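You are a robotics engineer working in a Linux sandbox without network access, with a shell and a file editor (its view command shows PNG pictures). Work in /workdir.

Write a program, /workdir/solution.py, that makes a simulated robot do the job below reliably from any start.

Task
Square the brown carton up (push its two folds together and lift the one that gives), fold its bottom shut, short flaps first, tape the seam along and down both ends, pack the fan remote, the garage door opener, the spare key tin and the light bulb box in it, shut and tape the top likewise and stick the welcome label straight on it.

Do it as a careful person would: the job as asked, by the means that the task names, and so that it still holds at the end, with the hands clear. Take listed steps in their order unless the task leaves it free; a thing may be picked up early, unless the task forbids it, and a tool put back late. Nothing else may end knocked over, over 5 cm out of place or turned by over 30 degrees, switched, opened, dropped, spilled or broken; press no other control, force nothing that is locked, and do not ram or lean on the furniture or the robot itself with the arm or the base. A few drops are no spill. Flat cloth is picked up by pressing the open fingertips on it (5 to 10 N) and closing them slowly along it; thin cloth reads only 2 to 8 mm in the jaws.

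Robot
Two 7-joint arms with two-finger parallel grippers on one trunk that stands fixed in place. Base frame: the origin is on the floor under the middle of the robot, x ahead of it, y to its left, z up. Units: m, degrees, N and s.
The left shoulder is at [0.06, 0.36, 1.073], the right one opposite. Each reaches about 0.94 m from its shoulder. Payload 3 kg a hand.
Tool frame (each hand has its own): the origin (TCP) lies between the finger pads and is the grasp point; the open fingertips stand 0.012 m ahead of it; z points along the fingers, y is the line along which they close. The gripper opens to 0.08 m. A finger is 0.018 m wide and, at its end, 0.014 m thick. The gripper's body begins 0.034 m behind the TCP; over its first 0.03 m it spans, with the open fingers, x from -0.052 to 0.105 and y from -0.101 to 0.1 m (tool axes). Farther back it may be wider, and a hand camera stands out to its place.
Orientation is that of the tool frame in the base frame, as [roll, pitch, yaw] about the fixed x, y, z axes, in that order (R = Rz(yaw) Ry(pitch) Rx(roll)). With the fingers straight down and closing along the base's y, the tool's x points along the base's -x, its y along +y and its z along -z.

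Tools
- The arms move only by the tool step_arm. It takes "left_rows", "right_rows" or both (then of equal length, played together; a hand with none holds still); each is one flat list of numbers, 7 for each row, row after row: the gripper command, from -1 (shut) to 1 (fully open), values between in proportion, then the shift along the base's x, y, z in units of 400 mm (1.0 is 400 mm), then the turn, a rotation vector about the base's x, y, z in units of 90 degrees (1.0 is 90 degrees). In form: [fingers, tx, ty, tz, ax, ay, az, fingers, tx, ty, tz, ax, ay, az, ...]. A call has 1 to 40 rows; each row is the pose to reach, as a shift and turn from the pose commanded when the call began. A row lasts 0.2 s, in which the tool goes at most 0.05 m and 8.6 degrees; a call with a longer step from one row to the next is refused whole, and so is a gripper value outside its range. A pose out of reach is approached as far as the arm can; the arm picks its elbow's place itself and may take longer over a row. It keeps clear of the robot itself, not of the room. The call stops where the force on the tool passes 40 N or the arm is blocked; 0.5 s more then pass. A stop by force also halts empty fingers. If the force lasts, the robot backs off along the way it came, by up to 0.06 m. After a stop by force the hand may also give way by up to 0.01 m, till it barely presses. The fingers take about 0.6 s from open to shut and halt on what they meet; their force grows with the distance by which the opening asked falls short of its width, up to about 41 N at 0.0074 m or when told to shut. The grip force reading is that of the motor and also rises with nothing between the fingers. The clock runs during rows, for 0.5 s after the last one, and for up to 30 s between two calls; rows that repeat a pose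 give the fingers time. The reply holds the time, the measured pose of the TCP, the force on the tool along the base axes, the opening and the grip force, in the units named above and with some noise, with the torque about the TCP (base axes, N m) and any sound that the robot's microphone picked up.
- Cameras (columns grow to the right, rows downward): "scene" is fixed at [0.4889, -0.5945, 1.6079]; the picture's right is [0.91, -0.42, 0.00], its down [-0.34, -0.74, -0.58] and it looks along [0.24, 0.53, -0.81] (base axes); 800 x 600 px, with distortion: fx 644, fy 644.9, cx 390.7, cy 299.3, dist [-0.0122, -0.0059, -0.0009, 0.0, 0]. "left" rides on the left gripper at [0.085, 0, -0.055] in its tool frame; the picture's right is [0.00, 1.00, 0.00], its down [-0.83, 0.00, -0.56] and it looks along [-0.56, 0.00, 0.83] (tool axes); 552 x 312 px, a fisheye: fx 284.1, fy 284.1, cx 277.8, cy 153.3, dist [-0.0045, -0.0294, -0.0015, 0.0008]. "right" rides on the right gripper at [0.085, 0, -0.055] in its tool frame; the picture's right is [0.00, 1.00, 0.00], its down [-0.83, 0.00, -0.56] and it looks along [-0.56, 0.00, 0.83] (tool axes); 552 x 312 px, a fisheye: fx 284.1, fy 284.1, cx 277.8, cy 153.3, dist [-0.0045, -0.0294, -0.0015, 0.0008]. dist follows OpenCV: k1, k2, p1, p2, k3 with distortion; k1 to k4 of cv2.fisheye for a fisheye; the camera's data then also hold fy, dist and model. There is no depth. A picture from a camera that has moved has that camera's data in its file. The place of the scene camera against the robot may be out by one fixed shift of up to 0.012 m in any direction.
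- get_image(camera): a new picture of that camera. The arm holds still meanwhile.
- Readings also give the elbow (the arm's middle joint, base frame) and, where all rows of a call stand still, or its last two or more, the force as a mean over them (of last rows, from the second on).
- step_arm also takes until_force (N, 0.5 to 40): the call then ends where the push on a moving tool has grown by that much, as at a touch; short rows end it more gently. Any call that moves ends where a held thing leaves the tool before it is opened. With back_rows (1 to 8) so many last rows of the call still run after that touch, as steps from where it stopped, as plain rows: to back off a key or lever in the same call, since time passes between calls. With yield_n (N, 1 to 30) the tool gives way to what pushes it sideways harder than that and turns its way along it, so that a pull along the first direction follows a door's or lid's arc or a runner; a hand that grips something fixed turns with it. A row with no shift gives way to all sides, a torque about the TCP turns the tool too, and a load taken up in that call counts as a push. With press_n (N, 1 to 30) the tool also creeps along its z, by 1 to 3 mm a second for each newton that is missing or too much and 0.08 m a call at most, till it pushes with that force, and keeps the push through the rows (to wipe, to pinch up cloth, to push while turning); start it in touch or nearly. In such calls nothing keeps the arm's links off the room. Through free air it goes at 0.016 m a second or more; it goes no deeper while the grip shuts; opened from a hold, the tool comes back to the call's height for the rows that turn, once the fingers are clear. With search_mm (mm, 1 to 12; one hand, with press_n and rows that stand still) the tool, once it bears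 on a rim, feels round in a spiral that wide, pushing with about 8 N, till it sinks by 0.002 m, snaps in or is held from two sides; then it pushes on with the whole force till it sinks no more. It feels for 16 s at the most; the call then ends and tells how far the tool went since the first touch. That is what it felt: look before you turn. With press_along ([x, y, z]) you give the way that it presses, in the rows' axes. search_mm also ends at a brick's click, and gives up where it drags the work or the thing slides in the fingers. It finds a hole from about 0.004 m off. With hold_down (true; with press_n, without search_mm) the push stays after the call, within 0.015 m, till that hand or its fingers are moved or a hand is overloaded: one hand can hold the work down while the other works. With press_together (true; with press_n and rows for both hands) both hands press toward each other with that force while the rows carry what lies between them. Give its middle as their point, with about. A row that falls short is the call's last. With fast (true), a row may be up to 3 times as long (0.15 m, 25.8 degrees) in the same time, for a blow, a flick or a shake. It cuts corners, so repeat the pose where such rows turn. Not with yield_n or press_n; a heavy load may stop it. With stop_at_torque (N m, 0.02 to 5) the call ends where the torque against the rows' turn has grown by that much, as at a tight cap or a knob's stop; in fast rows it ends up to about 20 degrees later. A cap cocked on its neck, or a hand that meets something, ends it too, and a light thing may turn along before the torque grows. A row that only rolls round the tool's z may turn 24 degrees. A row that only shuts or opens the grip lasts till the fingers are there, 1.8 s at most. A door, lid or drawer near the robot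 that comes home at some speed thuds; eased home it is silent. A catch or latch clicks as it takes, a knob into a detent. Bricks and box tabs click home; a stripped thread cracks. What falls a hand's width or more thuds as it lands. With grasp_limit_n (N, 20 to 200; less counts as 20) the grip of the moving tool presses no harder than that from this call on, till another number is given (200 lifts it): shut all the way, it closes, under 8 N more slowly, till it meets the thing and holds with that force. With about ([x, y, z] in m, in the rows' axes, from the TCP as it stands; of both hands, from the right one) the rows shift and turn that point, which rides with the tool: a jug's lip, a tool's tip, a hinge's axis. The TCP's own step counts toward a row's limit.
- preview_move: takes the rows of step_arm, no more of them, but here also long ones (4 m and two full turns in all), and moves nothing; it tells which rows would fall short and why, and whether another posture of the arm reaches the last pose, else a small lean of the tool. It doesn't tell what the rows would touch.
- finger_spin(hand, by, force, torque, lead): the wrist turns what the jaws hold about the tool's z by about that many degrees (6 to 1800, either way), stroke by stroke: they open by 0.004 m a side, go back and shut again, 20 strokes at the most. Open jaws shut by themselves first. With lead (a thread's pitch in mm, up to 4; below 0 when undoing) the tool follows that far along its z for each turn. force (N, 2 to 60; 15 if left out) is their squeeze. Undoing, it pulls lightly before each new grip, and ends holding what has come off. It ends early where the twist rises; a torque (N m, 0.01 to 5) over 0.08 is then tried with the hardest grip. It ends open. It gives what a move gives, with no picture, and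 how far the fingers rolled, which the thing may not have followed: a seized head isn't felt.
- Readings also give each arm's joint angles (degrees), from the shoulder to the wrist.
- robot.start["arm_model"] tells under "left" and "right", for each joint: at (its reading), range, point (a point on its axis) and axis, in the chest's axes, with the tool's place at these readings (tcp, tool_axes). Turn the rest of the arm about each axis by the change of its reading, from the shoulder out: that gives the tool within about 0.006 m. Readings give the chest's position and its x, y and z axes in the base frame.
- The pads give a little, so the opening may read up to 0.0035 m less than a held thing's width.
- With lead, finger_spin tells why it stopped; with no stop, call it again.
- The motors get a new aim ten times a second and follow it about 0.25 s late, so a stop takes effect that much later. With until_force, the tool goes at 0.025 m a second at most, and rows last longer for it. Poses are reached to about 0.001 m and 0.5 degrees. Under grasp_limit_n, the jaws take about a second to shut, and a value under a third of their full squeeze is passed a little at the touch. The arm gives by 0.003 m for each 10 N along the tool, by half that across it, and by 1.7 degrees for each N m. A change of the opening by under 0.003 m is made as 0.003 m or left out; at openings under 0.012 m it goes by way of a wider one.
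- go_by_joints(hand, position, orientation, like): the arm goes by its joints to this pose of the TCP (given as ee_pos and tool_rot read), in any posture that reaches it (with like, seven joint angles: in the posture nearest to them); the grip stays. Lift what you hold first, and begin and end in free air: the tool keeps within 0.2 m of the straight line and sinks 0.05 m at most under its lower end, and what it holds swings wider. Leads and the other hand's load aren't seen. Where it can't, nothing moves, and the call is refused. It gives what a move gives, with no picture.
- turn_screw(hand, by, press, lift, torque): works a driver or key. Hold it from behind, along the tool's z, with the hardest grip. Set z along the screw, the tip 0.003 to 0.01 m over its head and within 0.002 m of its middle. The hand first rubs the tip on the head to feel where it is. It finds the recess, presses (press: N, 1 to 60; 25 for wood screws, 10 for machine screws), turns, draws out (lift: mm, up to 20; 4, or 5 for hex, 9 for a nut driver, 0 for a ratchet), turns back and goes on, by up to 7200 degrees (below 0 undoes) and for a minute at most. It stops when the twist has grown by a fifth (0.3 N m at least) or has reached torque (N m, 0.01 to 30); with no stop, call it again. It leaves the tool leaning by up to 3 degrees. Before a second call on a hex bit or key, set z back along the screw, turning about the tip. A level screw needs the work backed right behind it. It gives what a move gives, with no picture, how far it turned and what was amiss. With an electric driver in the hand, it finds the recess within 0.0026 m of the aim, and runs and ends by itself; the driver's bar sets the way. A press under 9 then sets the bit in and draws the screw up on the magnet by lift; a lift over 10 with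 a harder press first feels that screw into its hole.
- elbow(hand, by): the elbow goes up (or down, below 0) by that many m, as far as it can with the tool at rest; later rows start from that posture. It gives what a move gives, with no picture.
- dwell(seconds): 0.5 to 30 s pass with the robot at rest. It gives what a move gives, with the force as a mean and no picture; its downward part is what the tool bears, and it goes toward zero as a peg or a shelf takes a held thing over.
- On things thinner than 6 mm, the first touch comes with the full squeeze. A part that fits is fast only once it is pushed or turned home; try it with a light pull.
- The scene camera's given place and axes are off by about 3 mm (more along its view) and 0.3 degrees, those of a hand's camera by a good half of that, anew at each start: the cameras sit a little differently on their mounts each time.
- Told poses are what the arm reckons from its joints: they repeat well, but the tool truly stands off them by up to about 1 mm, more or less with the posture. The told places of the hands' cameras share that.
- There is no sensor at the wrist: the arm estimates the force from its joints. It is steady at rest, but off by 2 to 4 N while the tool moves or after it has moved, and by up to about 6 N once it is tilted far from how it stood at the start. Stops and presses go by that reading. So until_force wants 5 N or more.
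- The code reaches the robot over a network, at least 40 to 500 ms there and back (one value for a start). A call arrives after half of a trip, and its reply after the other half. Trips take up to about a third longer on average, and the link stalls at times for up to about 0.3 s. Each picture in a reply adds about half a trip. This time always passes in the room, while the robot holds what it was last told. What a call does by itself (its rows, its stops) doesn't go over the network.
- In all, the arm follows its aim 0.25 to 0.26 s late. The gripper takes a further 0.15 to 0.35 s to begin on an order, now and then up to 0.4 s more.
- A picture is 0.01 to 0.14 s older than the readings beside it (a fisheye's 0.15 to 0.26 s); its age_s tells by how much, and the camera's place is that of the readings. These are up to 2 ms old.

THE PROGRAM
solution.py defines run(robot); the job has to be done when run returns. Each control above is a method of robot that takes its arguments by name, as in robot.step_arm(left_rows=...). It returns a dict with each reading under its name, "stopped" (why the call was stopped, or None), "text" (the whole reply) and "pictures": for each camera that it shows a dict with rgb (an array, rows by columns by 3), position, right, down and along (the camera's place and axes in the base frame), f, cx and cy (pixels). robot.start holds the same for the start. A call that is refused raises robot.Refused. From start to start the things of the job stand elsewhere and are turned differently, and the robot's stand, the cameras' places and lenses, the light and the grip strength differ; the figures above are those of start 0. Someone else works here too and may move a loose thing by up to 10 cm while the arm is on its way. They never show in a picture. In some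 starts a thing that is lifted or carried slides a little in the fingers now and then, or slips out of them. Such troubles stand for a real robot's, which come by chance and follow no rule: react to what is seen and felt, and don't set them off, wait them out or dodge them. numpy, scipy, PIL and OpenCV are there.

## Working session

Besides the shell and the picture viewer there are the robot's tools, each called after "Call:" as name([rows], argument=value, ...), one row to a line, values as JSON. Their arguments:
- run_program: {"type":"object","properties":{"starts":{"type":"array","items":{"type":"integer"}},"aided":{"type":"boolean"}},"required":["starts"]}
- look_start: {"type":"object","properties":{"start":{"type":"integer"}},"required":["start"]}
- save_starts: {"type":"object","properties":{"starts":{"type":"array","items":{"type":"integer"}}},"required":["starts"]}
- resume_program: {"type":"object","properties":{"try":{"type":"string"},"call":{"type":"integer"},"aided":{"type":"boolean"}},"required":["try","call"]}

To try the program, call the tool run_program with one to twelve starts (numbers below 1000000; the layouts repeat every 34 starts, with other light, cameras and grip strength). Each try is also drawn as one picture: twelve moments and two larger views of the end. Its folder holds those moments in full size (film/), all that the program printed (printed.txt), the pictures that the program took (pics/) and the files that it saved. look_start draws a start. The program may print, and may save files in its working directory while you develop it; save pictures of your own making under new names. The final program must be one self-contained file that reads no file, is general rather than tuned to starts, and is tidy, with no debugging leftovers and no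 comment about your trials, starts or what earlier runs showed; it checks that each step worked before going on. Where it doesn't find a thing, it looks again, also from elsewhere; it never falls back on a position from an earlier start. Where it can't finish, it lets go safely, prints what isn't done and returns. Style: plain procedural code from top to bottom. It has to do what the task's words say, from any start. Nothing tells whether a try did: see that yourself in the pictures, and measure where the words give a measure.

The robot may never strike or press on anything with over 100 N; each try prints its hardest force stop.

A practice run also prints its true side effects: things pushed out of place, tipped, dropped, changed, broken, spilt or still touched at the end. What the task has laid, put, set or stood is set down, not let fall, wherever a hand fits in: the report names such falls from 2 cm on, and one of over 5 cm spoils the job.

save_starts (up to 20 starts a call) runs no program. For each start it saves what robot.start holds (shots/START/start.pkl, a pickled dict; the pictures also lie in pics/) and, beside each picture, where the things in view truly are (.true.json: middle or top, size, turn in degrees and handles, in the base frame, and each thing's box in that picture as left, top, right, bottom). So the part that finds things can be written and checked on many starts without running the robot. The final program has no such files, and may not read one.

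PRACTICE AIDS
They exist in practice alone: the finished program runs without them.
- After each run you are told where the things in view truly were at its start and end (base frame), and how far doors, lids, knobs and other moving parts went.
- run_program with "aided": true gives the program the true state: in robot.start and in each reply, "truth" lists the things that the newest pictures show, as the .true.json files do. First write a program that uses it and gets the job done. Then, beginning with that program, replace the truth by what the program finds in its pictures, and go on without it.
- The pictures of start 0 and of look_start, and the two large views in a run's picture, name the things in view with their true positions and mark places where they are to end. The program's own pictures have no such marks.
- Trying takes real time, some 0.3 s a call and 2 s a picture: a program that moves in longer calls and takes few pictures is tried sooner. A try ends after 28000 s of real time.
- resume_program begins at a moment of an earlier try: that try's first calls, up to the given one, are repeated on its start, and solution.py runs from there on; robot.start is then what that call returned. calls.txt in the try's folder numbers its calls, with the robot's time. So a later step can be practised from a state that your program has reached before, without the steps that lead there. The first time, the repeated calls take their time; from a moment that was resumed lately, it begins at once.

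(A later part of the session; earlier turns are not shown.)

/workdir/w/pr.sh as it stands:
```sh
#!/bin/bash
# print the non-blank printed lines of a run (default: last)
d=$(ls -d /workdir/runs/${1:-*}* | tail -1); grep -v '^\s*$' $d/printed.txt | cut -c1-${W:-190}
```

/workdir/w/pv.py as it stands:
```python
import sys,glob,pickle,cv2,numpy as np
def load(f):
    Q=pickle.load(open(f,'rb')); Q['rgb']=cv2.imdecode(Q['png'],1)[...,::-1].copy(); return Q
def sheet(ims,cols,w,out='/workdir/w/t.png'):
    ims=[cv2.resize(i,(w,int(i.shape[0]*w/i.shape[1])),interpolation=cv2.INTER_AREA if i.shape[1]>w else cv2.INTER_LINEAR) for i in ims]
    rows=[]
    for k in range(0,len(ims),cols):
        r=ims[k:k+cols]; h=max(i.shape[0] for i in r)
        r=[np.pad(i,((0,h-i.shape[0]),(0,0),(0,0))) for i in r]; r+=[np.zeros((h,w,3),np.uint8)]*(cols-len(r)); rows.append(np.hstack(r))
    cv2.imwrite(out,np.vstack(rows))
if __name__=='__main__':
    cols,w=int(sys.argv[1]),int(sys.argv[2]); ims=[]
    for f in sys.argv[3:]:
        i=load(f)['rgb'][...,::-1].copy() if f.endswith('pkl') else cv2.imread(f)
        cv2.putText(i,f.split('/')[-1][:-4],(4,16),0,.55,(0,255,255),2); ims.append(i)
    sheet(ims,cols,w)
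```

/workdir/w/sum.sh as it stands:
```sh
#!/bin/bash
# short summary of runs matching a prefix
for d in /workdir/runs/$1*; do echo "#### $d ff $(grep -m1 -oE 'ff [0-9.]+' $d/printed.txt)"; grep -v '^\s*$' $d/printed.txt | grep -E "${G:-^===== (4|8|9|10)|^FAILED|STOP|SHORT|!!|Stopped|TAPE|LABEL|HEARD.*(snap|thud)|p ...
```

Call:
run_program(starts=[126,50,57,64,66,71,85,96], aided=true)

```text
start 126: the program ran to its end; ended at 1237 s after 547 calls; force stops 1, the hardest at 43 N; side effects: none; picture: runs/088_start126/film.png
truly, at the start (base frame, m): brown carton middle [0.585, -0.237, 0.742], turned -2.0 degrees; fan remote middle [0.53, 0.005, 0.75], turned -5.0 degrees; brown carton inside top [0.583, -0.281, 0.823], turned -2.0 degrees; garage door opener middle [0.524, 0.133, 0.75], turned -179.0 degrees; spare key tin middle [0.649, -0.057, 0.752], turned 13.0 degrees; light bulb box middle [0.623, 0.114, 0.759], turned 109.0 degrees; welcome label middle [0.769, 0.037, 0.815], turned -119.0 degrees; brown carton left bottom flap middle [0.551, -0.323, 0.748], turned to 0.0 degrees (shut 90.0, open 0.0); brown carton left wall middle [0.555, -0.235, 0.748], turned to 2.0 degrees (shut 90.0, open 0.0); brown carton front bottom flap middle [0.581, -0.328, 0.742], turned to 0.0 degrees (shut 90.0, open 0.0); label feeder middle [0.791, 0.024, 0.777], turned -119.0 degrees; brown carton left top flap middle [0.559, -0.148, 0.748], turned to 0.0 degrees (shut 90.0, open 0.0); brown carton front top flap middle [0.589, -0.145, 0.742], turned to 0.0 degrees (shut 90.0, open 0.0); globe bulb middle [0.53, 0.388, 0.772], turned -90.0 degrees; brown carton back bottom flap middle [0.741, -0.335, 0.751], turned to 0.0 degrees (shut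 90.0, open 0.0); brown carton back wall middle [0.745, -0.243, 0.751], turned to 178.0 degrees (shut 90.0, open 0.0)
truly, at the end (base frame, m): brown carton middle [0.602, -0.158, 0.792], turned 7.0 degrees; welcome label middle [0.612, -0.2, 0.845], turned -83.0 degrees; red tape gun middle [0.704, -0.579, 0.769], turned 13.0 degrees; brown carton back wall middle [0.624, -0.32, 0.792], turned to 90.9 degrees (shut 90.0, open 0.0); brown carton back top flap middle [0.619, -0.28, 0.843], turned to 90.2 degrees (shut 90.0, open 0.0); brown carton right top flap middle [0.684, -0.231, 0.839], turned to 90.0 degrees (shut 90.0, open 0.0); brown carton left top flap middle [0.542, -0.247, 0.839], turned to 90.3 degrees (shut 90.0, open 0.0); brown carton front top flap middle [0.607, -0.198, 0.843], turned to 90.2 degrees (shut 90.0, open 0.0); brown carton right wall middle [0.724, -0.225, 0.792], turned to 89.1 degrees (shut 90.0, open 0.0); brown carton left wall middle [0.502, -0.253, 0.792], turned to 89.1 degrees (shut 90.0, open 0.0); carton leaflet middle [0.999, -0.388, 0.873], turned -91.0 degrees
truly, parts that move: brown carton left bottom flap turns from 90 (shut) to 0 (open) degrees: 0 at the start, 0 to 150.8 on the way, 89.7 at the end; brown carton left wall turns from 90 (shut) to 0 (open) degrees: 2 at the start, 2 to 135 on the way, 89.1 at the end; brown carton front bottom flap turns from 90 (shut) to 0 (open) degrees: 0 at the start, -0.2 to 90.4 on the way, 90 at the end; brown carton left top flap turns from 90 (shut) to 0 (open) degrees: 0 at the start, 0 to 151 on the way, 90.3 at the end; brown carton front top flap turns from 90 (shut) to 0 (open) degrees: 0 at the start, -2.6 to 90.3 on the way, 90.2 at the end; brown carton back bottom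 flap turns from 90 (shut) to 0 (open) degrees: 0 at the start, 0 to 90.3 on the way, 90 at the end; brown carton back wall turns from 90 (shut) to 0 (open) degrees: 178 at the start, 45 to 178 on the way, 90.9 at the end; brown carton back top flap turns from 90 (shut) to 0 (open) degrees: 0 at the start, -2.8 to 90.3 on the way, 90.2 at the end
l {'centre': [0.612, -0.2, 0.845], 'size': [0.076, 0.114, 0.0], 'yaw': -83.0, 'tilt': 0, 'foot_top_z': [0.844, 0.845]}
===== 10 putting the tape gun back t1230 call 543
  pic 107 right
   locate tape gun sure 0.94 [ 0.704  -0.5769] 13.4 err [-0.   2.1] 0.4
The carton is packed, taped and labelled.

start 50: the program ran to its end; ended at 1246 s after 532 calls; force stops 0; side effects: none; picture: runs/088_start50/film.png
truly, at the start (base frame, m): brown carton middle [0.689, -0.161, 0.742], turned -104.0 degrees; fan remote middle [0.681, 0.038, 0.75], turned 175.0 degrees; brown carton inside top [0.646, -0.15, 0.823], turned -104.0 degrees; garage door opener middle [0.845, 0.229, 0.75], turned -14.0 degrees; spare key tin middle [0.646, 0.195, 0.752], turned 35.0 degrees; light bulb box middle [0.759, 0.154, 0.759], turned 100.0 degrees; welcome label middle [0.841, 0.086, 0.815], turned -96.0 degrees; brown carton back bottom flap middle [0.562, -0.294, 0.751], turned to 0.0 degrees (shut 90.0, open 0.0); brown carton right bottom flap middle [0.559, -0.324, 0.745], turned to -0.0 degrees (shut 90.0, open 0.0); brown carton front bottom flap middle [0.6, -0.139, 0.742], turned to 0.0 degrees (shut 90.0, open 0.0); brown carton left bottom flap middle [0.611, -0.111, 0.748], turned to 0.0 degrees (shut 90.0, open 0.0); brown carton back wall middle [0.651, -0.316, 0.751], turned to 178.0 degrees (shut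 90.0, open 0.0); brown carton right wall middle [0.643, -0.345, 0.745], turned to 2.0 degrees (shut 90.0, open 0.0); brown carton left wall middle [0.696, -0.132, 0.748], turned to 2.0 degrees (shut 90.0, open 0.0); globe bulb middle [0.63, 0.488, 0.772], turned -90.0 degrees; brown carton back top flap middle [0.739, -0.338, 0.751], turned to 0.0 degrees (shut 90.0, open 0.0)
truly, at the end (base frame, m): brown carton middle [0.605, -0.155, 0.792], turned 9.0 degrees; welcome label middle [0.61, -0.195, 0.845], turned -81.0 degrees; brown carton back top flap middle [0.621, -0.277, 0.843], turned to 90.2 degrees (shut 90.0, open 0.0); red tape gun middle [0.819, -0.476, 0.769], turned 31.0 degrees; brown carton back wall middle [0.628, -0.317, 0.792], turned to 88.8 degrees (shut 90.0, open 0.0); brown carton right top flap middle [0.686, -0.224, 0.839], turned to 90.6 degrees (shut 90.0, open 0.0); brown carton left top flap middle [0.546, -0.249, 0.839], turned to 90.4 degrees (shut 90.0, open 0.0); brown carton right wall middle [0.727, -0.218, 0.792], turned to 91.2 degrees (shut 90.0, open 0.0); brown carton front top flap middle [0.611, -0.196, 0.843], turned to 90.2 degrees (shut 90.0, open 0.0); brown carton left wall middle [0.506, -0.255, 0.792], turned to 91.2 degrees (shut 90.0, open 0.0); globe bulb middle [0.63, 0.488, 0.772], turned -90.0 degrees
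truly, parts that move: brown carton back bottom flap turns from 90 (shut) to 0 (open) degrees: 0 at the start, 0 to 90.3 on the way, 90 at the end; brown carton right bottom flap turns from 90 (shut) to 0 (open) degrees: -0 at the start, -0 to 150.2 on the way, 89.8 at the end; brown carton front bottom flap turns from 90 (shut) to 0 (open) degrees: 0 at the start, 0 to 90.4 on the way, 90 at the end; brown carton left bottom flap turns from 90 (shut) to 0 (open) degrees: 0 at the start, 0 to 151.4 on the way, 89.8 at the end; brown carton back wall turns from 90 (shut) to 0 (open) degrees: 178 at the start, 45 to 178 on the way, 88.8 at the end; brown carton right wall turns from 90 (shut) to 0 (open) degrees: 2 at the start, 2 to 135 on the way, 91.2 at the end; brown carton left wall turns from 90 (shut) to 0 (open) degrees: 2 at the start, 2 to 135 on the way, 91.2 at the end; brown carton back top flap turns from 90 (shut) to 0 (open) degrees: 0 at the start, -3.1 to 90.4 on the way, 90.2 at the end
{'centre': [0.61, -0.195, 0.845], 'size': [0.076, 0.114, 0.0], 'yaw': -81.0, 'tilt': 0, 'foot_top_z': [0.844, 0.845]}
===== 10 putting the tape gun back t1238 call 529
  pic 107 right
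   locate tape gun sure 0.98 [ 0.8185 -0.475 ] 30.8 err [-0.5  1. ] -0.2
The carton is packed, taped and labelled.

start 57: the program ran to its end; ended at 1323 s after 553 calls; force stops 0; side effects: none; picture: runs/088_start57/film.png
truly, at the start (base frame, m): brown carton middle [0.665, -0.21, 0.742], turned -90.0 degrees; fan remote middle [0.58, -0.03, 0.75], turned -2.0 degrees; brown carton inside top [0.62, -0.21, 0.823], turned -90.0 degrees; garage door opener middle [0.53, 0.045, 0.75], turned -140.0 degrees; spare key tin middle [0.712, 0.092, 0.752], turned 175.0 degrees; light bulb box middle [0.855, -0.076, 0.759], turned -22.0 degrees; welcome label middle [0.805, 0.03, 0.815], turned -90.0 degrees; brown carton back bottom flap middle [0.574, -0.37, 0.751], turned to 0.0 degrees (shut 90.0, open 0.0); brown carton right bottom flap middle [0.578, -0.4, 0.745], turned to -0.0 degrees (shut 90.0, open 0.0); brown carton front bottom flap middle [0.574, -0.21, 0.742], turned to 0.0 degrees (shut 90.0, open 0.0); brown carton left bottom flap middle [0.578, -0.18, 0.748], turned to 0.0 degrees (shut 90.0, open 0.0); brown carton back wall middle [0.665, -0.37, 0.751], turned to 178.0 degrees (shut 90.0, open 0.0); globe bulb middle [0.58, 0.388, 0.772], turned -90.0 degrees; brown carton right wall middle [0.665, -0.4, 0.745], turned to 2.0 degrees (shut 90.0, open 0.0); brown carton left wall middle [0.665, -0.18, 0.748], turned to 2.0 degrees (shut 90.0, open 0.0); finial nut middle [0.58, 0.432, 0.774], turned -90.0 degrees
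truly, at the end (base frame, m): brown carton middle [0.602, -0.157, 0.792], turned 8.0 degrees; welcome label middle [0.608, -0.2, 0.845], turned -82.0 degrees; red tape gun middle [0.691, -0.573, 0.769], turned 10.0 degrees; brown carton back wall middle [0.625, -0.32, 0.792], turned to 89.9 degrees (shut 90.0, open 0.0); brown carton back top flap middle [0.619, -0.279, 0.843], turned to 90.3 degrees (shut 90.0, open 0.0); brown carton left top flap middle [0.543, -0.249, 0.839], turned to 90.5 degrees (shut 90.0, open 0.0); brown carton right top flap middle [0.684, -0.228, 0.839], turned to 90.7 degrees (shut 90.0, open 0.0); globe bulb middle [0.58, 0.388, 0.772], turned -90.0 degrees; brown carton back bottom flap middle [0.619, -0.279, 0.742], turned to 90.0 degrees (shut 90.0, open 0.0); brown carton front top flap middle [0.608, -0.198, 0.843], turned to 90.3 degrees (shut 90.0, open 0.0); brown carton left wall middle [0.503, -0.255, 0.792], turned to 90.1 degrees (shut 90.0, open 0.0); finial nut middle [0.58, 0.432, 0.774], turned -90.0 degrees; brown carton right wall middle [0.724, -0.222, 0.792], turned to 90.1 degrees (shut 90.0, open 0.0); center post middle [0.58, 0.475, 0.791], turned -90.0 degrees; small parts holder middle [0.58, 0.475, 0.75], turned -90.0 degrees; trim ring middle [0.58, 0.518, 0.764], turned -90.0 degrees
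truly, parts that move: brown carton back bottom flap turns from 90 (shut) to 0 (open) degrees: 0 at the start, 0 to 90.4 on the way, 90 at the end; brown carton right bottom flap turns from 90 (shut) to 0 (open) degrees: -0 at the start, -0 to 150.7 on the way, 89.8 at the end; brown carton front bottom flap turns from 90 (shut) to 0 (open) degrees: 0 at the start, -0.2 to 90.4 on the way, 90 at the end; brown carton left bottom flap turns from 90 (shut) to 0 (open) degrees: 0 at the start, 0 to 151.4 on the way, 89.8 at the end; brown carton back wall turns from 90 (shut) to 0 (open) degrees: 178 at the start, 45 to 178 on the way, 89.9 at the end; brown carton right wall turns from 90 (shut) to 0 (open) degrees: 2 at the start, 2 to 135 on the way, 90.1 at the end; brown carton left wall turns from 90 (shut) to 0 (open) degrees: 2 at the start, 2 to 135 on the way, 90.1 at the end; brown carton back top flap turns from 90 (shut) to 0 (open) degrees: 0 at the start, -2.9 to 90.4 on the way, 90.3 at the end
l {'centre': [0.608, -0.2, 0.845], 'size': [0.076, 0.114, 0.0], 'yaw': -82.0, 'tilt': 0, 'foot_top_z': [0.844, 0.846]}
===== 10 putting the tape gun back t1315 call 550
  pic 113 right
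   locate tape gun sure 0.90 [ 0.6926 -0.5748] 10.6 err [ 1.6 -1.8] 0.6
The carton is packed, taped and labelled.

start 64: the program ran to its end; ended at 1113 s after 480 calls; force stops 0; side effects: none; picture: runs/088_start64/film.png
truly, at the start (base frame, m): brown carton middle [0.557, -0.128, 0.742], turned -68.0 degrees; fan remote middle [0.654, 0.23, 0.75], turned 163.0 degrees; brown carton inside top [0.515, -0.145, 0.823], turned -68.0 degrees; garage door opener middle [0.499, 0.044, 0.75], turned -162.0 degrees; spare key tin middle [0.624, 0.119, 0.752], turned -24.0 degrees; light bulb box middle [0.539, 0.139, 0.759], turned -91.0 degrees; welcome label middle [0.781, 0.088, 0.815], turned -91.0 degrees; brown carton left bottom flap middle [0.464, -0.133, 0.748], turned to 0.0 degrees (shut 90.0, open 0.0); brown carton front bottom flap middle [0.472, -0.162, 0.742], turned to 0.0 degrees (shut 90.0, open 0.0); brown carton left wall middle [0.546, -0.1, 0.748], turned to 2.0 degrees (shut 90.0, open 0.0); brown carton back bottom flap middle [0.531, -0.311, 0.751], turned to 0.0 degrees (shut 90.0, open 0.0); brown carton back wall middle [0.615, -0.277, 0.751], turned to 178.0 degrees (shut 90.0, open 0.0); brown carton left top flap middle [0.627, -0.068, 0.748], turned to 0.0 degrees (shut 90.0, open 0.0); brown carton front top flap middle [0.642, -0.095, 0.742], turned to 0.0 degrees (shut 90.0, open 0.0); label feeder middle [0.807, 0.088, 0.777], turned -91.0 degrees; globe bulb middle [0.53, 0.488, 0.772], turned -90.0 degrees
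truly, at the end (base frame, m): brown carton middle [0.603, -0.159, 0.792], turned 9.0 degrees; welcome label middle [0.608, -0.2, 0.845], turned -81.0 degrees; brown carton back top flap middle [0.619, -0.281, 0.843], turned to 90.3 degrees (shut 90.0, open 0.0); red tape gun middle [0.639, -0.455, 0.769], turned 17.0 degrees; brown carton back wall middle [0.625, -0.321, 0.792], turned to 89.0 degrees (shut 90.0, open 0.0); brown carton left top flap middle [0.544, -0.252, 0.839], turned to 90.3 degrees (shut 90.0, open 0.0); brown carton right top flap middle [0.684, -0.228, 0.839], turned to 90.2 degrees (shut 90.0, open 0.0); brown carton front top flap middle [0.609, -0.199, 0.843], turned to 90.2 degrees (shut 90.0, open 0.0); brown carton left wall middle [0.503, -0.258, 0.792], turned to 91.0 degrees (shut 90.0, open 0.0); brown carton right wall middle [0.724, -0.223, 0.792], turned to 91.0 degrees (shut 90.0, open 0.0); brown carton front bottom flap middle [0.609, -0.199, 0.742], turned to 90.0 degrees (shut 90.0, open 0.0); carton leaflet middle [0.962, -0.292, 0.873], turned -100.0 degrees
truly, parts that move: brown carton left bottom flap turns from 90 (shut) to 0 (open) degrees: 0 at the start, 0 to 150.2 on the way, 89.7 at the end; brown carton front bottom flap turns from 90 (shut) to 0 (open) degrees: 0 at the start, -0.6 to 90.4 on the way, 90 at the end; brown carton left wall turns from 90 (shut) to 0 (open) degrees: 2 at the start, 2 to 135 on the way, 91 at the end; brown carton back bottom flap turns from 90 (shut) to 0 (open) degrees: 0 at the start, 0 to 90.3 on the way, 90 at the end; brown carton back wall turns from 90 (shut) to 0 (open) degrees: 178 at the start, 45 to 178 on the way, 89 at the end; brown carton left top flap turns from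 90 (shut) to 0 (open) degrees: 0 at the start, 0 to 150.8 on the way, 90.3 at the end; brown carton front top flap turns from 90 (shut) to 0 (open) degrees: 0 at the start, -3.2 to 90.3 on the way, 90.2 at the end; brown carton back top flap turns from 90 (shut) to 0 (open) degrees: 0 at the start, -2.9 to 90.4 on the way, 90.3 at the end
el {'centre': [0.608, -0.2, 0.845], 'size': [0.076, 0.114, 0.0], 'yaw': -81.0, 'tilt': 0, 'foot_top_z': [0.844, 0.845]}
===== 10 putting the tape gun back t1106 call 477
  pic 95 right
   locate tape gun sure 0.91 [ 0.6394 -0.4563] 17.5 err [ 0.4 -1.3] 0.5
The carton is packed, taped and labelled.

start 66: the program ran to its end; ended at 518 s after 241 calls; force stops 0; side effects: none; picture: runs/088_start66/film.png
truly, at the start (base frame, m): brown carton middle [0.599, -0.133, 0.742], turned -57.0 degrees; fan remote middle [0.756, 0.22, 0.75], turned -18.0 degrees; brown carton inside top [0.562, -0.157, 0.823], turned -57.0 degrees; garage door opener middle [0.562, 0.21, 0.75], turned -134.0 degrees; spare key tin middle [0.746, 0.092, 0.752], turned 90.0 degrees; light bulb box middle [0.6, 0.119, 0.759], turned -10.0 degrees; welcome label middle [0.834, 0.09, 0.815], turned -87.0 degrees; brown carton back wall middle [0.686, -0.268, 0.751], turned to 178.0 degrees (shut 90.0, open 0.0); brown carton back bottom flap middle [0.609, -0.317, 0.751], turned to 0.0 degrees (shut 90.0, open 0.0); brown carton right wall middle [0.702, -0.293, 0.745], turned to 2.0 degrees (shut 90.0, open 0.0); brown carton left wall middle [0.583, -0.108, 0.748], turned to 2.0 degrees (shut 90.0, open 0.0); brown carton back top flap middle [0.763, -0.219, 0.751], turned to 0.0 degrees (shut 90.0, open 0.0); brown carton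 front bottom flap middle [0.522, -0.182, 0.742], turned to 0.0 degrees (shut 90.0, open 0.0); brown carton right bottom flap middle [0.628, -0.34, 0.745], turned to -0.0 degrees (shut 90.0, open 0.0); brown carton left bottom flap middle [0.51, -0.155, 0.748], turned to 0.0 degrees (shut 90.0, open 0.0); brown carton front top flap middle [0.676, -0.084, 0.742], turned to 0.0 degrees (shut 90.0, open 0.0)
truly, at the end (base frame, m): brown carton middle [0.62, -0.314, 0.871], turned 8.0 degrees; fan remote middle [0.756, 0.22, 0.75], turned -18.0 degrees; brown carton inside top [0.608, -0.233, 0.916], turned 8.0 degrees; garage door opener middle [0.562, 0.21, 0.75], turned -134.0 degrees; spare key tin middle [0.745, 0.092, 0.752], turned 90.0 degrees; light bulb box middle [0.6, 0.119, 0.759], turned -10.0 degrees; welcome label middle [0.834, 0.09, 0.815], turned -87.0 degrees; brown carton back bottom flap middle [0.602, -0.184, 0.946], turned to 53.4 degrees (shut 90.0, open 0.0); brown carton right bottom flap middle [0.679, -0.222, 0.918], turned to 90.7 degrees (shut 90.0, open 0.0); brown carton front bottom flap middle [0.615, -0.282, 0.946], turned to 53.4 degrees (shut 90.0, open 0.0); brown carton back wall middle [0.597, -0.152, 0.871], turned to 90.6 degrees (shut 90.0, open 0.0); brown carton left bottom flap middle [0.538, -0.244, 0.918], turned to 90.2 degrees (shut 90.0, open 0.0); brown carton left wall middle [0.498, -0.249, 0.871], turned to 89.4 degrees (shut 90.0, open 0.0); brown carton back top flap middle [0.598, -0.153, 0.78], turned to 1.3 degrees (shut 90.0, open 0.0); red tape gun middle [0.754, -0.081, 0.769], turned -77.0 degrees; brown carton front top flap middle [0.62, -0.314, 0.78], turned to -0.2 degrees (shut 90.0, open 0.0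)
truly, parts that move: brown carton back wall turns from 90 (shut) to 0 (open) degrees: 178 at the start, 45.3 to 178 on the way, 90.6 at the end; brown carton back bottom flap turns from 90 (shut) to 0 (open) degrees: 0 at the start, 0 to 90.3 on the way, 53.4 at the end; brown carton right wall turns from 90 (shut) to 0 (open) degrees: 2 at the start, 2 to 134.7 on the way, 89.4 at the end; brown carton left wall turns from 90 (shut) to 0 (open) degrees: 2 at the start, 2 to 134.7 on the way, 89.4 at the end; brown carton back top flap turns from 90 (shut) to 0 (open) degrees: 0 at the start, 0 to 1.3 on the way, 1.3 at the end; brown carton front bottom flap turns from 90 (shut) to 0 (open) degrees: 0 at the start, 0 to 90.3 on the way, 53.4 at the end; brown carton right bottom flap turns from 90 (shut) to 0 (open) degrees: -0 at the start, -0 to 151.2 on the way, 90.7 at the end; brown carton left bottom flap turns from 90 (shut) to 0 (open) degrees: 0 at the start, 0 to 150.5 on the way, 90.2 at the end
6, -6, 86, 3]
Stopped: the carton's flaps can't be shut and taped. Not done: shutting and taping the bottom, packing the spare key tin, packing the garage door opener, packing the fan remote, packing the light bulb box, shutting and taping the top, sticking the label on, putting the tape gun back.

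start 71: the program ran to its end; ended at 1256 s after 524 calls; force stops 0; side effects: none; picture: runs/088_start71/film.png
truly, at the start (base frame, m): brown carton middle [0.57, -0.258, 0.742], turned -71.0 degrees; fan remote middle [0.512, -0.036, 0.75], turned 19.0 degrees; brown carton inside top [0.528, -0.273, 0.823], turned -71.0 degrees; garage door opener middle [0.693, 0.09, 0.75], turned -115.0 degrees; spare key tin middle [0.808, -0.153, 0.752], turned 42.0 degrees; light bulb box middle [0.678, -0.033, 0.759], turned 59.0 degrees; welcome label middle [0.794, -0.008, 0.815], turned -82.0 degrees; brown carton back bottom flap middle [0.536, -0.439, 0.751], turned to 0.0 degrees (shut 90.0, open 0.0); brown carton right bottom flap middle [0.55, -0.467, 0.745], turned to -0.0 degrees (shut 90.0, open 0.0); brown carton back wall middle [0.623, -0.409, 0.751], turned to 178.0 degrees (shut 90.0, open 0.0); brown carton front bottom flap middle [0.484, -0.288, 0.742], turned to 0.0 degrees (shut 90.0, open 0.0); globe bulb middle [0.53, 0.338, 0.772], turned -90.0 degrees; brown carton left bottom flap middle [0.478, -0.259, 0.748], turned to 0.0 degrees (shut 90.0, open 0.0); brown carton left wall middle [0.56, -0.23, 0.748], turned to 2.0 degrees (shut 90.0, open 0.0); finial nut middle [0.53, 0.382, 0.774], turned -90.0 degrees; red tape gun middle [0.618, -0.607, 0.769], turned 7.0 degrees
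truly, at the end (base frame, m): brown carton middle [0.601, -0.157, 0.792], turned 9.0 degrees; welcome label middle [0.608, -0.199, 0.846], turned -81.0 degrees; red tape gun middle [0.616, -0.608, 0.769], turned 7.0 degrees; brown carton back wall middle [0.625, -0.319, 0.792], turned to 89.9 degrees (shut 90.0, open 0.0); brown carton back top flap middle [0.619, -0.279, 0.843], turned to 90.3 degrees (shut 90.0, open 0.0); globe bulb middle [0.53, 0.338, 0.772], turned -90.0 degrees; finial nut middle [0.53, 0.382, 0.774], turned -90.0 degrees; center post middle [0.53, 0.425, 0.791], turned -90.0 degrees; brown carton left top flap middle [0.543, -0.249, 0.839], turned to 90.7 degrees (shut 90.0, open 0.0); small parts holder middle [0.53, 0.425, 0.75], turned -90.0 degrees; brown carton left wall middle [0.503, -0.255, 0.792], turned to 90.1 degrees (shut 90.0, open 0.0); trim ring middle [0.53, 0.468, 0.764], turned -90.0 degrees; brown carton right top flap middle [0.683, -0.227, 0.839], turned to 90.7 degrees (shut 90.0, open 0.0); brown carton front top flap middle [0.607, -0.197, 0.843], turned to 90.3 degrees (shut 90.0, open 0.0); carton leaflet middle [0.957, -0.465, 0.873], turned -105.0 degrees
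truly, parts that move: brown carton back bottom flap turns from 90 (shut) to 0 (open) degrees: 0 at the start, 0 to 90.4 on the way, 90 at the end; brown carton right bottom flap turns from 90 (shut) to 0 (open) degrees: -0 at the start, -0 to 151.2 on the way, 89.8 at the end; brown carton back wall turns from 90 (shut) to 0 (open) degrees: 178 at the start, 45.1 to 178 on the way, 89.9 at the end; brown carton front bottom flap turns from 90 (shut) to 0 (open) degrees: 0 at the start, -0.2 to 90.4 on the way, 90 at the end; brown carton left bottom flap turns from 90 (shut) to 0 (open) degrees: 0 at the start, 0 to 150.6 on the way, 89.8 at the end; brown carton left wall turns from 90 (shut) to 0 (open) degrees: 2 at the start, 2 to 134.9 on the way, 90.1 at the end; brown carton left top flap turns from 90 (shut) to 0 (open) degrees: 0 at the start, 0 to 151.1 on the way, 90.7 at the end; brown carton back top flap turns from 90 (shut) to 0 (open) degrees: 0 at the start, -3 to 90.4 on the way, 90.3 at the end
 {'centre': [0.608, -0.199, 0.846], 'size': [0.076, 0.114, 0.0], 'yaw': -81.0, 'tilt': 0, 'foot_top_z': [0.844, 0.847]}
===== 10 putting the tape gun back t1248 call 521
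  pic 103 right
   locate tape gun sure 0.94 [ 0.6183 -0.6094] 7.3 err [ 2.3 -1.4] 0.3
The carton is packed, taped and labelled.

start 85: the program ran to its end; ended at 1269 s after 542 calls; force stops 0; side effects: ho bulb broken; picture: runs/088_start85/film.png
truly, at the start (base frame, m): brown carton middle [0.745, -0.287, 0.742], turned -78.0 degrees; fan remote middle [0.607, -0.073, 0.75], turned 156.0 degrees; brown carton inside top [0.701, -0.297, 0.823], turned -78.0 degrees; garage door opener middle [0.633, 0.022, 0.75], turned -81.0 degrees; spare key tin middle [0.723, -0.08, 0.752], turned -10.0 degrees; light bulb box middle [0.738, 0.046, 0.759], turned -87.0 degrees; welcome label middle [0.885, -0.076, 0.815], turned -79.0 degrees; brown carton left bottom flap middle [0.653, -0.276, 0.748], turned to 0.0 degrees (shut 90.0, open 0.0); brown carton front bottom flap middle [0.655, -0.307, 0.742], turned to 0.0 degrees (shut 90.0, open 0.0); brown carton back bottom flap middle [0.689, -0.463, 0.751], turned to 0.0 degrees (shut 90.0, open 0.0); brown carton left wall middle [0.738, -0.258, 0.748], turned to 2.0 degrees (shut 90.0, open 0.0); brown carton right bottom flap middle [0.699, -0.492, 0.745], turned to -0.0 degrees (shut 90.0, open 0.0); brown carton back wall middle [0.778, -0.444, 0.751], turned to 178.0 degrees (shut 90.0, open 0.0); brown carton right wall middle [0.785, -0.473, 0.745], turned to 2.0 degrees (shut 90.0, open 0.0); brown carton left top flap middle [0.824, -0.24, 0.748], turned to 0.0 degrees (shut 90.0, open 0.0); brown carton front top flap middle [0.834, -0.268, 0.742], turned to 0.0 degrees (shut 90.0, open 0.0)
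truly, at the end (base frame, m): brown carton middle [0.602, -0.158, 0.792], turned 9.0 degrees; welcome label middle [0.613, -0.2, 0.845], turned -80.0 degrees; red tape gun middle [0.783, -0.639, 0.769], turned 23.0 degrees; brown carton back wall middle [0.628, -0.319, 0.792], turned to 90.2 degrees (shut 90.0, open 0.0); brown carton back top flap middle [0.622, -0.279, 0.843], turned to 90.3 degrees (shut 90.0, open 0.0); globe bulb middle [0.63, 0.338, 0.772], turned -90.0 degrees; finial nut middle [0.63, 0.382, 0.774], turned -90.0 degrees; center post middle [0.63, 0.425, 0.791], turned -90.0 degrees; brown carton right top flap middle [0.685, -0.227, 0.839], turned to 90.4 degrees (shut 90.0, open 0.0); brown carton left top flap middle [0.545, -0.25, 0.839], turned to 90.7 degrees (shut 90.0, open 0.0); brown carton back bottom flap middle [0.622, -0.279, 0.742], turned to 90.0 degrees (shut 90.0, open 0.0); small parts holder middle [0.63, 0.425, 0.75], turned -90.0 degrees; trim ring middle [0.63, 0.468, 0.764], turned -90.0 degrees; brown carton front top flap middle [0.608, -0.198, 0.843], turned to 90.3 degrees (shut 90.0, open 0.0); brown carton right wall middle [0.726, -0.221, 0.792], turned to 89.8 degrees (shut 90.0, open 0.0)
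truly, parts that move: brown carton left bottom flap turns from 90 (shut) to 0 (open) degrees: 0 at the start, 0 to 151.4 on the way, 89.8 at the end; brown carton front bottom flap turns from 90 (shut) to 0 (open) degrees: 0 at the start, 0 to 90.4 on the way, 90 at the end; brown carton back bottom flap turns from 90 (shut) to 0 (open) degrees: 0 at the start, 0 to 90.4 on the way, 90 at the end; brown carton left wall turns from 90 (shut) to 0 (open) degrees: 2 at the start, 2 to 135 on the way, 89.8 at the end; brown carton right bottom flap turns from 90 (shut) to 0 (open) degrees: -0 at the start, -0 to 148.5 on the way, 89.8 at the end; brown carton back wall turns from 90 (shut) to 0 (open) degrees: 178 at the start, 45 to 178 on the way, 90.2 at the end; brown carton right wall turns from 90 (shut) to 0 (open) degrees: 2 at the start, 2 to 135 on the way, 89.8 at the end; brown carton left top flap turns from 90 (shut) to 0 (open) degrees: 0 at the start, 0 to 151.4 on the way, 90.7 at the end
 {'centre': [0.613, -0.2, 0.845], 'size': [0.076, 0.114, 0.0], 'yaw': -80.0, 'tilt': 0, 'foot_top_z': [0.844, 0.845]}
===== 10 putting the tape gun back t1262 call 539
  pic 107 right
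   locate tape gun sure 0.99 [ 0.7826 -0.6389] 22.5 err [-0.4  0.1] -0.5
The carton is packed, taped and labelled.

start 96: the program ran to its end; ended at 42 s after 20 calls; force stops 0; side effects: none; picture: runs/088_start96/film.png
truly, at the start (base frame, m): brown carton middle [0.665, -0.26, 0.742], turned -90.0 degrees; fan remote middle [0.58, -0.08, 0.75], turned -2.0 degrees; brown carton inside top [0.621, -0.26, 0.823], turned -90.0 degrees; garage door opener middle [0.511, 0.099, 0.75], turned 73.0 degrees; spare key tin middle [0.615, 0.096, 0.752], turned -176.0 degrees; light bulb box middle [0.68, 0.015, 0.759], turned -3.0 degrees; welcome label middle [0.805, -0.02, 0.815], turned -90.0 degrees; brown carton back bottom flap middle [0.574, -0.42, 0.751], turned to 0.0 degrees (shut 90.0, open 0.0); brown carton right bottom flap middle [0.578, -0.45, 0.745], turned to -0.0 degrees (shut 90.0, open 0.0); brown carton back wall middle [0.665, -0.42, 0.751], turned to 178.0 degrees (shut 90.0, open 0.0); brown carton right wall middle [0.665, -0.45, 0.745], turned to 2.0 degrees (shut 90.0, open 0.0); brown carton front bottom flap middle [0.574, -0.26, 0.742], turned to 0.0 degrees (shut 90.0, open 0.0); brown carton left bottom flap middle [0.578, -0.23, 0.748], turned to 0.0 degrees (shut 90.0, open 0.0); globe bulb middle [0.58, 0.338, 0.772], turned -90.0 degrees; brown carton back top flap middle [0.756, -0.42, 0.751], turned to 0.0 degrees (shut 90.0, open 0.0); brown carton right top flap middle [0.753, -0.45, 0.745], turned to -0.0 degrees (shut 90.0, open 0.0)
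truly, at the end (base frame, m): brown carton middle [0.665, -0.26, 0.742], turned -90.0 degrees; fan remote middle [0.58, -0.08, 0.75], turned -2.0 degrees; brown carton inside top [0.621, -0.26, 0.823], turned -90.0 degrees; garage door opener middle [0.511, 0.099, 0.75], turned 73.0 degrees; spare key tin middle [0.615, 0.096, 0.752], turned -176.0 degrees; light bulb box middle [0.68, 0.015, 0.759], turned -3.0 degrees; welcome label middle [0.805, -0.02, 0.815], turned -90.0 degrees; globe bulb middle [0.58, 0.338, 0.772], turned -90.0 degrees; red tape gun middle [0.689, -0.621, 0.769], turned 10.0 degrees; finial nut middle [0.58, 0.382, 0.774], turned -90.0 degrees; center post middle [0.58, 0.425, 0.791], turned -90.0 degrees; small parts holder middle [0.58, 0.425, 0.75], turned -90.0 degrees; trim ring middle [0.58, 0.468, 0.764], turned -90.0 degrees
truly, parts that move: brown carton back bottom flap turns from 90 (shut) to 0 (open) degrees: 0 at the start, 0 to 0 on the way, 0 at the end; brown carton right bottom flap turns from 90 (shut) to 0 (open) degrees: -0 at the start, -0 to -0 on the way, -0 at the end; brown carton back wall turns from 90 (shut) to 0 (open) degrees: 178 at the start, 178 to 178 on the way, 178 at the end; brown carton right wall turns from 90 (shut) to 0 (open) degrees: 2 at the start, 2 to 2 on the way, 2 at the end; brown carton front bottom flap turns from 90 (shut) to 0 (open) degrees: 0 at the start, 0 to 0 on the way, 0 at the end; brown carton left bottom flap turns from 90 (shut) to 0 (open) degrees: 0 at the start, 0 to 0 on the way, 0 at the end; brown carton back top flap turns from 90 (shut) to 0 (open) degrees: 0 at the start, 0 to 0 on the way, 0 at the end; brown carton right top flap turns from 90 (shut) to 0 (open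) degrees: -0 at the start, -0 to -0 on the way, -0 at the end
one: finding the things, putting the tape gun aside, squaring the carton up, shutting and taping the bottom, packing the spare key tin, packing the garage door opener, packing the fan remote, packing the light bulb box, shutting and taping the top, sticking the label on, putting the tape gun back.
```

```bash
cd /workdir/w
./sum.sh 088
```

```text
#### /workdir/runs/088_start126 ff ff 21.1
   STOP stopped in row 6 (left hand): the force on the tool passed its limit at 43 N (the readings are from after the stop) (hand on the other arm); t
   !! the right upper arm leant on something, up to 42 N
FAILED Failed('a move of the right hand ended early (stopped in row 6 (left hand): the force on the tool passed its limit at 43 N (the readings are fr
   !! the right upper arm leant on something, up to 10 N
   SHORT t344 |l [0.553, -0.251, 0.957] F[1.2, 1.9, 1.6] w0.049 |r [0.779, -0.216, 1.14] F[0.1, -1.6, -2.1] w0.022
   HEARD t458 heard: snap
TAPE [1. 1. 1.]
===== 4 packing the spare key tin t532 call 234
FAILED Failed("the spare key tin isn't in the fingers") ['fetch_and_put:1354', 'put_in_carton:1340', 'grip_item:1301', 'grip:576', 'need:29']
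===== 8 shutting and taping the top t895 call 399
   HEARD t1120 heard: snap, rip
   HEARD t1128 heard: snap
TAPE [1. 1. 1.]
===== 9 sticking the label on t1150 call 504
LABEL -3.8901550836966384e-05 0.040475412908430555 0.38779079188280363
===== 10 putting the tape gun back t1230 call 543
The carton is packed, taped and labelled.
#### /workdir/runs/088_start50 ff ff 43.0
   HEARD t396 heard: snap
TAPE [1. 1. 1.]
===== 4 packing the spare key tin t473 call 200
   STOP stopped in row 1 (left hand): the held thing left the tool; the commanded pose is now the measured one
FAILED Failed('the garage door opener has slipped out of the fingers') ['fetch_and_put:1355', 'relay:1324', 'set_down:583', 'go:170', 'move:1515', 'mo
   SHORT t612 |l [0.618, -0.189, 1.051] F[0.2, 0.4, 2.0] w0.0199 |r [0.42, -0.561, 1.14] F[-0.7, -0.5, -1.7] w0.0796
   SHORT t613 |l [0.617, -0.186, 1.06] F[1.4, 1.7, 2.2] w0.0199 |r [0.42, -0.561, 1.14] F[-0.5, -0.6, -2.0] w0.0796
FAILED Failed("the garage door opener isn't in the fingers") ['fetch_and_put:1354', 'put_in_carton:1340', 'grip_item:1301', 'grip:576', 'need:29']
===== 8 shutting and taping the top t898 call 385
   HEARD t1126 heard: snap
TAPE [1. 1. 1.]
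===== 9 sticking the label on t1159 call 491
LABEL -0.0014221480304247081 0.04224276552054483 -0.20259167864921324
===== 10 putting the tape gun back t1238 call 529
The carton is packed, taped and labelled.
#### /workdir/runs/088_start57 ff ff 22.9
   HEARD t396 heard: snap
TAPE [1. 1. 1.]
===== 4 packing the spare key tin t474 call 198
===== 8 shutting and taping the top t965 call 405
   HEARD t1197 heard: rip, snap, rip
   HEARD t1204 heard: snap
TAPE [1. 1. 1.]
===== 9 sticking the label on t1236 call 512
LABEL -0.0006661820766591424 0.03987436366118481 -0.28280059118335643
===== 10 putting the tape gun back t1315 call 550
The carton is packed, taped and labelled.
#### /workdir/runs/088_start64 ff ff 27.0
   HEARD t386 heard: snap
TAPE [1. 1. 1.]
===== 4 packing the spare key tin t462 call 198
===== 8 shutting and taping the top t767 call 332
   HEARD t998 heard: snap
TAPE [1. 1. 1.]
===== 9 sticking the label on t1029 call 439
LABEL -0.0003490188323375993 0.04254370962214219 -0.16985677116963238
===== 10 putting the tape gun back t1106 call 477
The carton is packed, taped and labelled.
#### /workdir/runs/088_start66 ff ff 37.7
   HEARD t378 heard: rip, snap, thud
   STOP stopped in row 8 (right hand): the held thing left the tool; the commanded pose is now the measured one
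FAILED Failed('the tape gun has slipped out of the fingers') ['tape:1147', 'tape_seam:1112', 'run_along:1101', 'go:170', 'move:1515', 'move:161']
   SHORT t414 |l [0.488, 0.015, 1.096] F[-1.6, -1.4, -1.4] w0.0799 |r [0.673, -0.114, 1.024] F[-1.1, 0.5, -0.7] w0.0799
   SHORT t416 |l [0.488, 0.016, 1.096] F[-1.6, -1.1, -0.9] w0.0799 |r [0.673, -0.114, 1.024] F[-1.2, 0.6, -0.8] w0.0799
   SHORT t416 |l [0.488, 0.016, 1.096] F[-1.6, -1.1, -1.0] w0.0799 |r [0.673, -0.114, 1.024] F[-1.1, 0.6, -0.8] w0.0799
FAILED Failed('a move of the left hand ended early (out of reach)') ['tape:1145', 'hold_flaps_shut:1059', 'reach:565', 'go:170', 'move:1515', 'move:16
   SHORT t437 |l [0.489, 0.014, 1.096] F[-1.8, -0.9, 0.1] w0.0799 |r [0.673, -0.114, 1.023] F[-0.7, 0.3, -0.7] w0.0799
   SHORT t439 |l [0.488, 0.015, 1.096] F[-1.1, -0.6, 0.0] w0.0799 |r [0.673, -0.114, 1.023] F[-0.6, 0.7, -0.7] w0.0799
   SHORT t440 |l [0.488, 0.015, 1.096] F[-1.0, -0.6, 0.1] w0.0799 |r [0.673, -0.114, 1.023] F[-0.6, 0.7, -0.7] w0.0799
FAILED Failed('a move of the left hand ended early (out of reach)') ['tape:1145', 'hold_flaps_shut:1059', 'reach:565', 'go:170', 'move:1515', 'move:16
   SHORT t460 |l [0.488, 0.015, 1.096] F[-0.9, -1.3, 0.7] w0.0799 |r [0.672, -0.114, 1.023] F[-1.0, -0.4, 0.2] w0.0799
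   SHORT t462 |l [0.489, 0.015, 1.096] F[-1.2, -0.9, 0.5] w0.0799 |r [0.672, -0.114, 1.023] F[-1.0, -0.5, 0.0] w0.0799
   SHORT t463 |l [0.489, 0.015, 1.096] F[-1.2, -0.9, 0.6] w0.0799 |r [0.672, -0.114, 1.023] F[-1.0, -0.4, 0.0] w0.0799
FAILED Failed('a move of the left hand ended early (out of reach)') ['tape:1145', 'hold_flaps_shut:1059', 'reach:565', 'go:170', 'move:1515', 'move:16
   SHORT t483 |l [0.488, 0.016, 1.096] F[-2.4, -2.4, 0.4] w0.0799 |r [0.672, -0.114, 1.023] F[0.4, -0.5, -0.5] w0.0799
   SHORT t485 |l [0.488, 0.016, 1.096] F[-2.4, -2.7, 0.1] w0.0799 |r [0.672, -0.113, 1.023] F[0.5, -0.4, -0.4] w0.0799
   SHORT t486 |l [0.488, 0.016, 1.096] F[-2.4, -2.6, 0.0] w0.0799 |r [0.672, -0.113, 1.023] F[0.6, -0.4, -0.4] w0.0799
FAILED Failed('a move of the left hand ended early (out of reach)') ['tape:1145', 'hold_flaps_shut:1059', 'reach:565', 'go:170', 'move:1515', 'move:16
   SHORT t506 |l [0.489, 0.014, 1.095] F[-2.0, -1.2, -0.7] w0.0799 |r [0.672, -0.114, 1.024] F[-0.9, -1.4, -1.0] w0.0799
   SHORT t508 |l [0.489, 0.014, 1.095] F[-1.9, -1.2, -0.6] w0.0799 |r [0.672, -0.114, 1.024] F[-0.9, -1.4, -1.1] w0.0799
   SHORT t509 |l [0.489, 0.014, 1.096] F[-2.0, -1.3, -0.5] w0.0799 |r [0.672, -0.114, 1.024] F[-0.9, -1.5, -1.1] w0.0799
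FAILED Failed('a move of the left hand ended early (out of reach)') ['tape:1145', 'hold_flaps_shut:1059', 'reach:565', 'go:170', 'move:1515', 'move:16
FAILED Failed("the carton's flaps can't be shut and taped") ['shut_bottom:1467', 'shut_face:1187']
Stopped: the carton's flaps can't be shut and taped. Not done: shutting and taping the bottom, packing the spare key tin, packing the garage door open
#### /workdir/runs/088_start71 ff ff 26.5
   HEARD t402 heard: snap
TAPE [1. 1. 1.]
===== 4 packing the spare key tin t482 call 202
   HEARD t536 heard: thud
   STOP stopped in row 7 (right hand): the held thing left the tool; the commanded pose is now the measured one
FAILED Failed('the spare key tin has slipped out of the fingers') ['fetch_and_put:1354', 'put_in_carton:1344', 'go:170', 'move:1515', 'move:161']
===== 8 shutting and taping the top t886 call 371
   HEARD t1112 heard: rip, snap, rip
   HEARD t1119 heard: snap
FAILED Failed("the tape gun can't be set down") ['tape:1148', 'put_gun:785', 'set_down:584', 'need:29']
TAPE [1. 1. 1.]
===== 9 sticking the label on t1168 call 483
LABEL -0.0007055775575094776 0.04067130567196248 -0.34774480067014935
===== 10 putting the tape gun back t1248 call 521
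The carton is packed, taped and labelled.
#### /workdir/runs/088_start85 ff ff 42.2
   HEARD t406 heard: snap
TAPE [1.   1.   0.64]
   HEARD t542 heard: snap
TAPE [1.   1.   0.91]
===== 4 packing the spare key tin t620 call 261
===== 8 shutting and taping the top t920 call 394
   HEARD t1146 heard: snap
TAPE [1. 1. 1.]
===== 9 sticking the label on t1183 call 501
LABEL 0.002619267236980834 0.03861358174142382 0.6489867010637109
===== 10 putting the tape gun back t1262 call 539
The carton is packed, taped and labelled.
#### /workdir/runs/088_start96 ff 
FAILED Failed("the light bulb box can't be found") ['survey:1458', 'search:693']
Stopped: the light bulb box can't be found. Not done: finding the things, putting the tape gun aside, squaring the carton up, shutting and taping the 
```

```bash
cd /workdir/w; ./pr.sh 088_start96 | head -30; python pv.py 2 700 ../runs/088_start96/v001_left.pkl ../runs/088_start96/v003_left.pkl
```

```text
===== 0 finding the things t0 call 0
  pic 1 left
   locate fan remote sure 0.68 [ 0.5792 -0.0795] -1.7 err [-0.8  0.5] 0.3 z0.750 tilt 0
   locate flat carton sure 0.06 [ 0.6652 -0.162 ] -89.8 err [  0.2 178. ] 0.2
   locate garage door opener sure 0.93 [0.5099 0.099 ] -107.3 err [-1.1  0. ] -0.3 z0.750 tilt 0
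   locate light bulb box sure 0.24 [0.6754 0.0189] -0.5 err [-4.6  3.9] 2.5 z0.759 tilt 0
   locate spare key tin sure 0.91 [0.6137 0.0962] -175.6 err [-1.3  0.2] 0.4 z0.752 tilt 0
   locate tape gun sure 0.03 [0.5856 0.1302] -75.7 
   locate welcome label sure 1.21 [ 0.8036 -0.0193] 0.1 err [-1.4  0.7] 0.1
  pic 2 right
   locate flat carton sure 0.99 [ 0.6636 -0.3385] -89.9 err [-1.4  1.5] 0.1
   locate light bulb box sure 0.00 [ 0.717 -0.66 ] -48.0 err [  37. -675.] -45.0 z0.759 tilt 0
   locate tape gun sure 0.93 [ 0.6859 -0.6188] 10.7 
  pic 3 left
   locate light bulb box sure 0.19 [0.6774 0.0184] -1.4 err [-2.6  3.4] 1.6 z0.759 tilt 0
  pic 4 left
   locate light bulb box sure 0.11 [0.675  0.0103] -6.4 err [-5.  -4.7] -3.4 z0.759 tilt 0
  pic 5 right
   locate light bulb box sure 0.00 [0.648 0.022] -102.0 err [-32.   7.] 81.0 z0.759 tilt 0
  pic 6 right
   locate light bulb box sure 0.00 [ 0.399 -0.642] -174.0 err [-281. -657.] 9.0 z0.759 tilt 0
FAILED Failed("the light bulb box can't be found") ['survey:1458', 'search:693']
 t35 |l [0.42, 0.3, 1.12] F[-0.4, 0.1, 1.0] w0.08 |r [0.571, -0.666, 1.108] F[0.2, 0.2, -0.5] w0.08
  q [16, -35, -5, 144, -3, 70, 12] [-21, 16, -11, 91, 3, 87, -2]
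Stopped: the light bulb box can't be found. Not done: finding the things, putting the tape gun aside, squaring the carton up, shutting and taping the bottom, packing the spare key tin, packi
```

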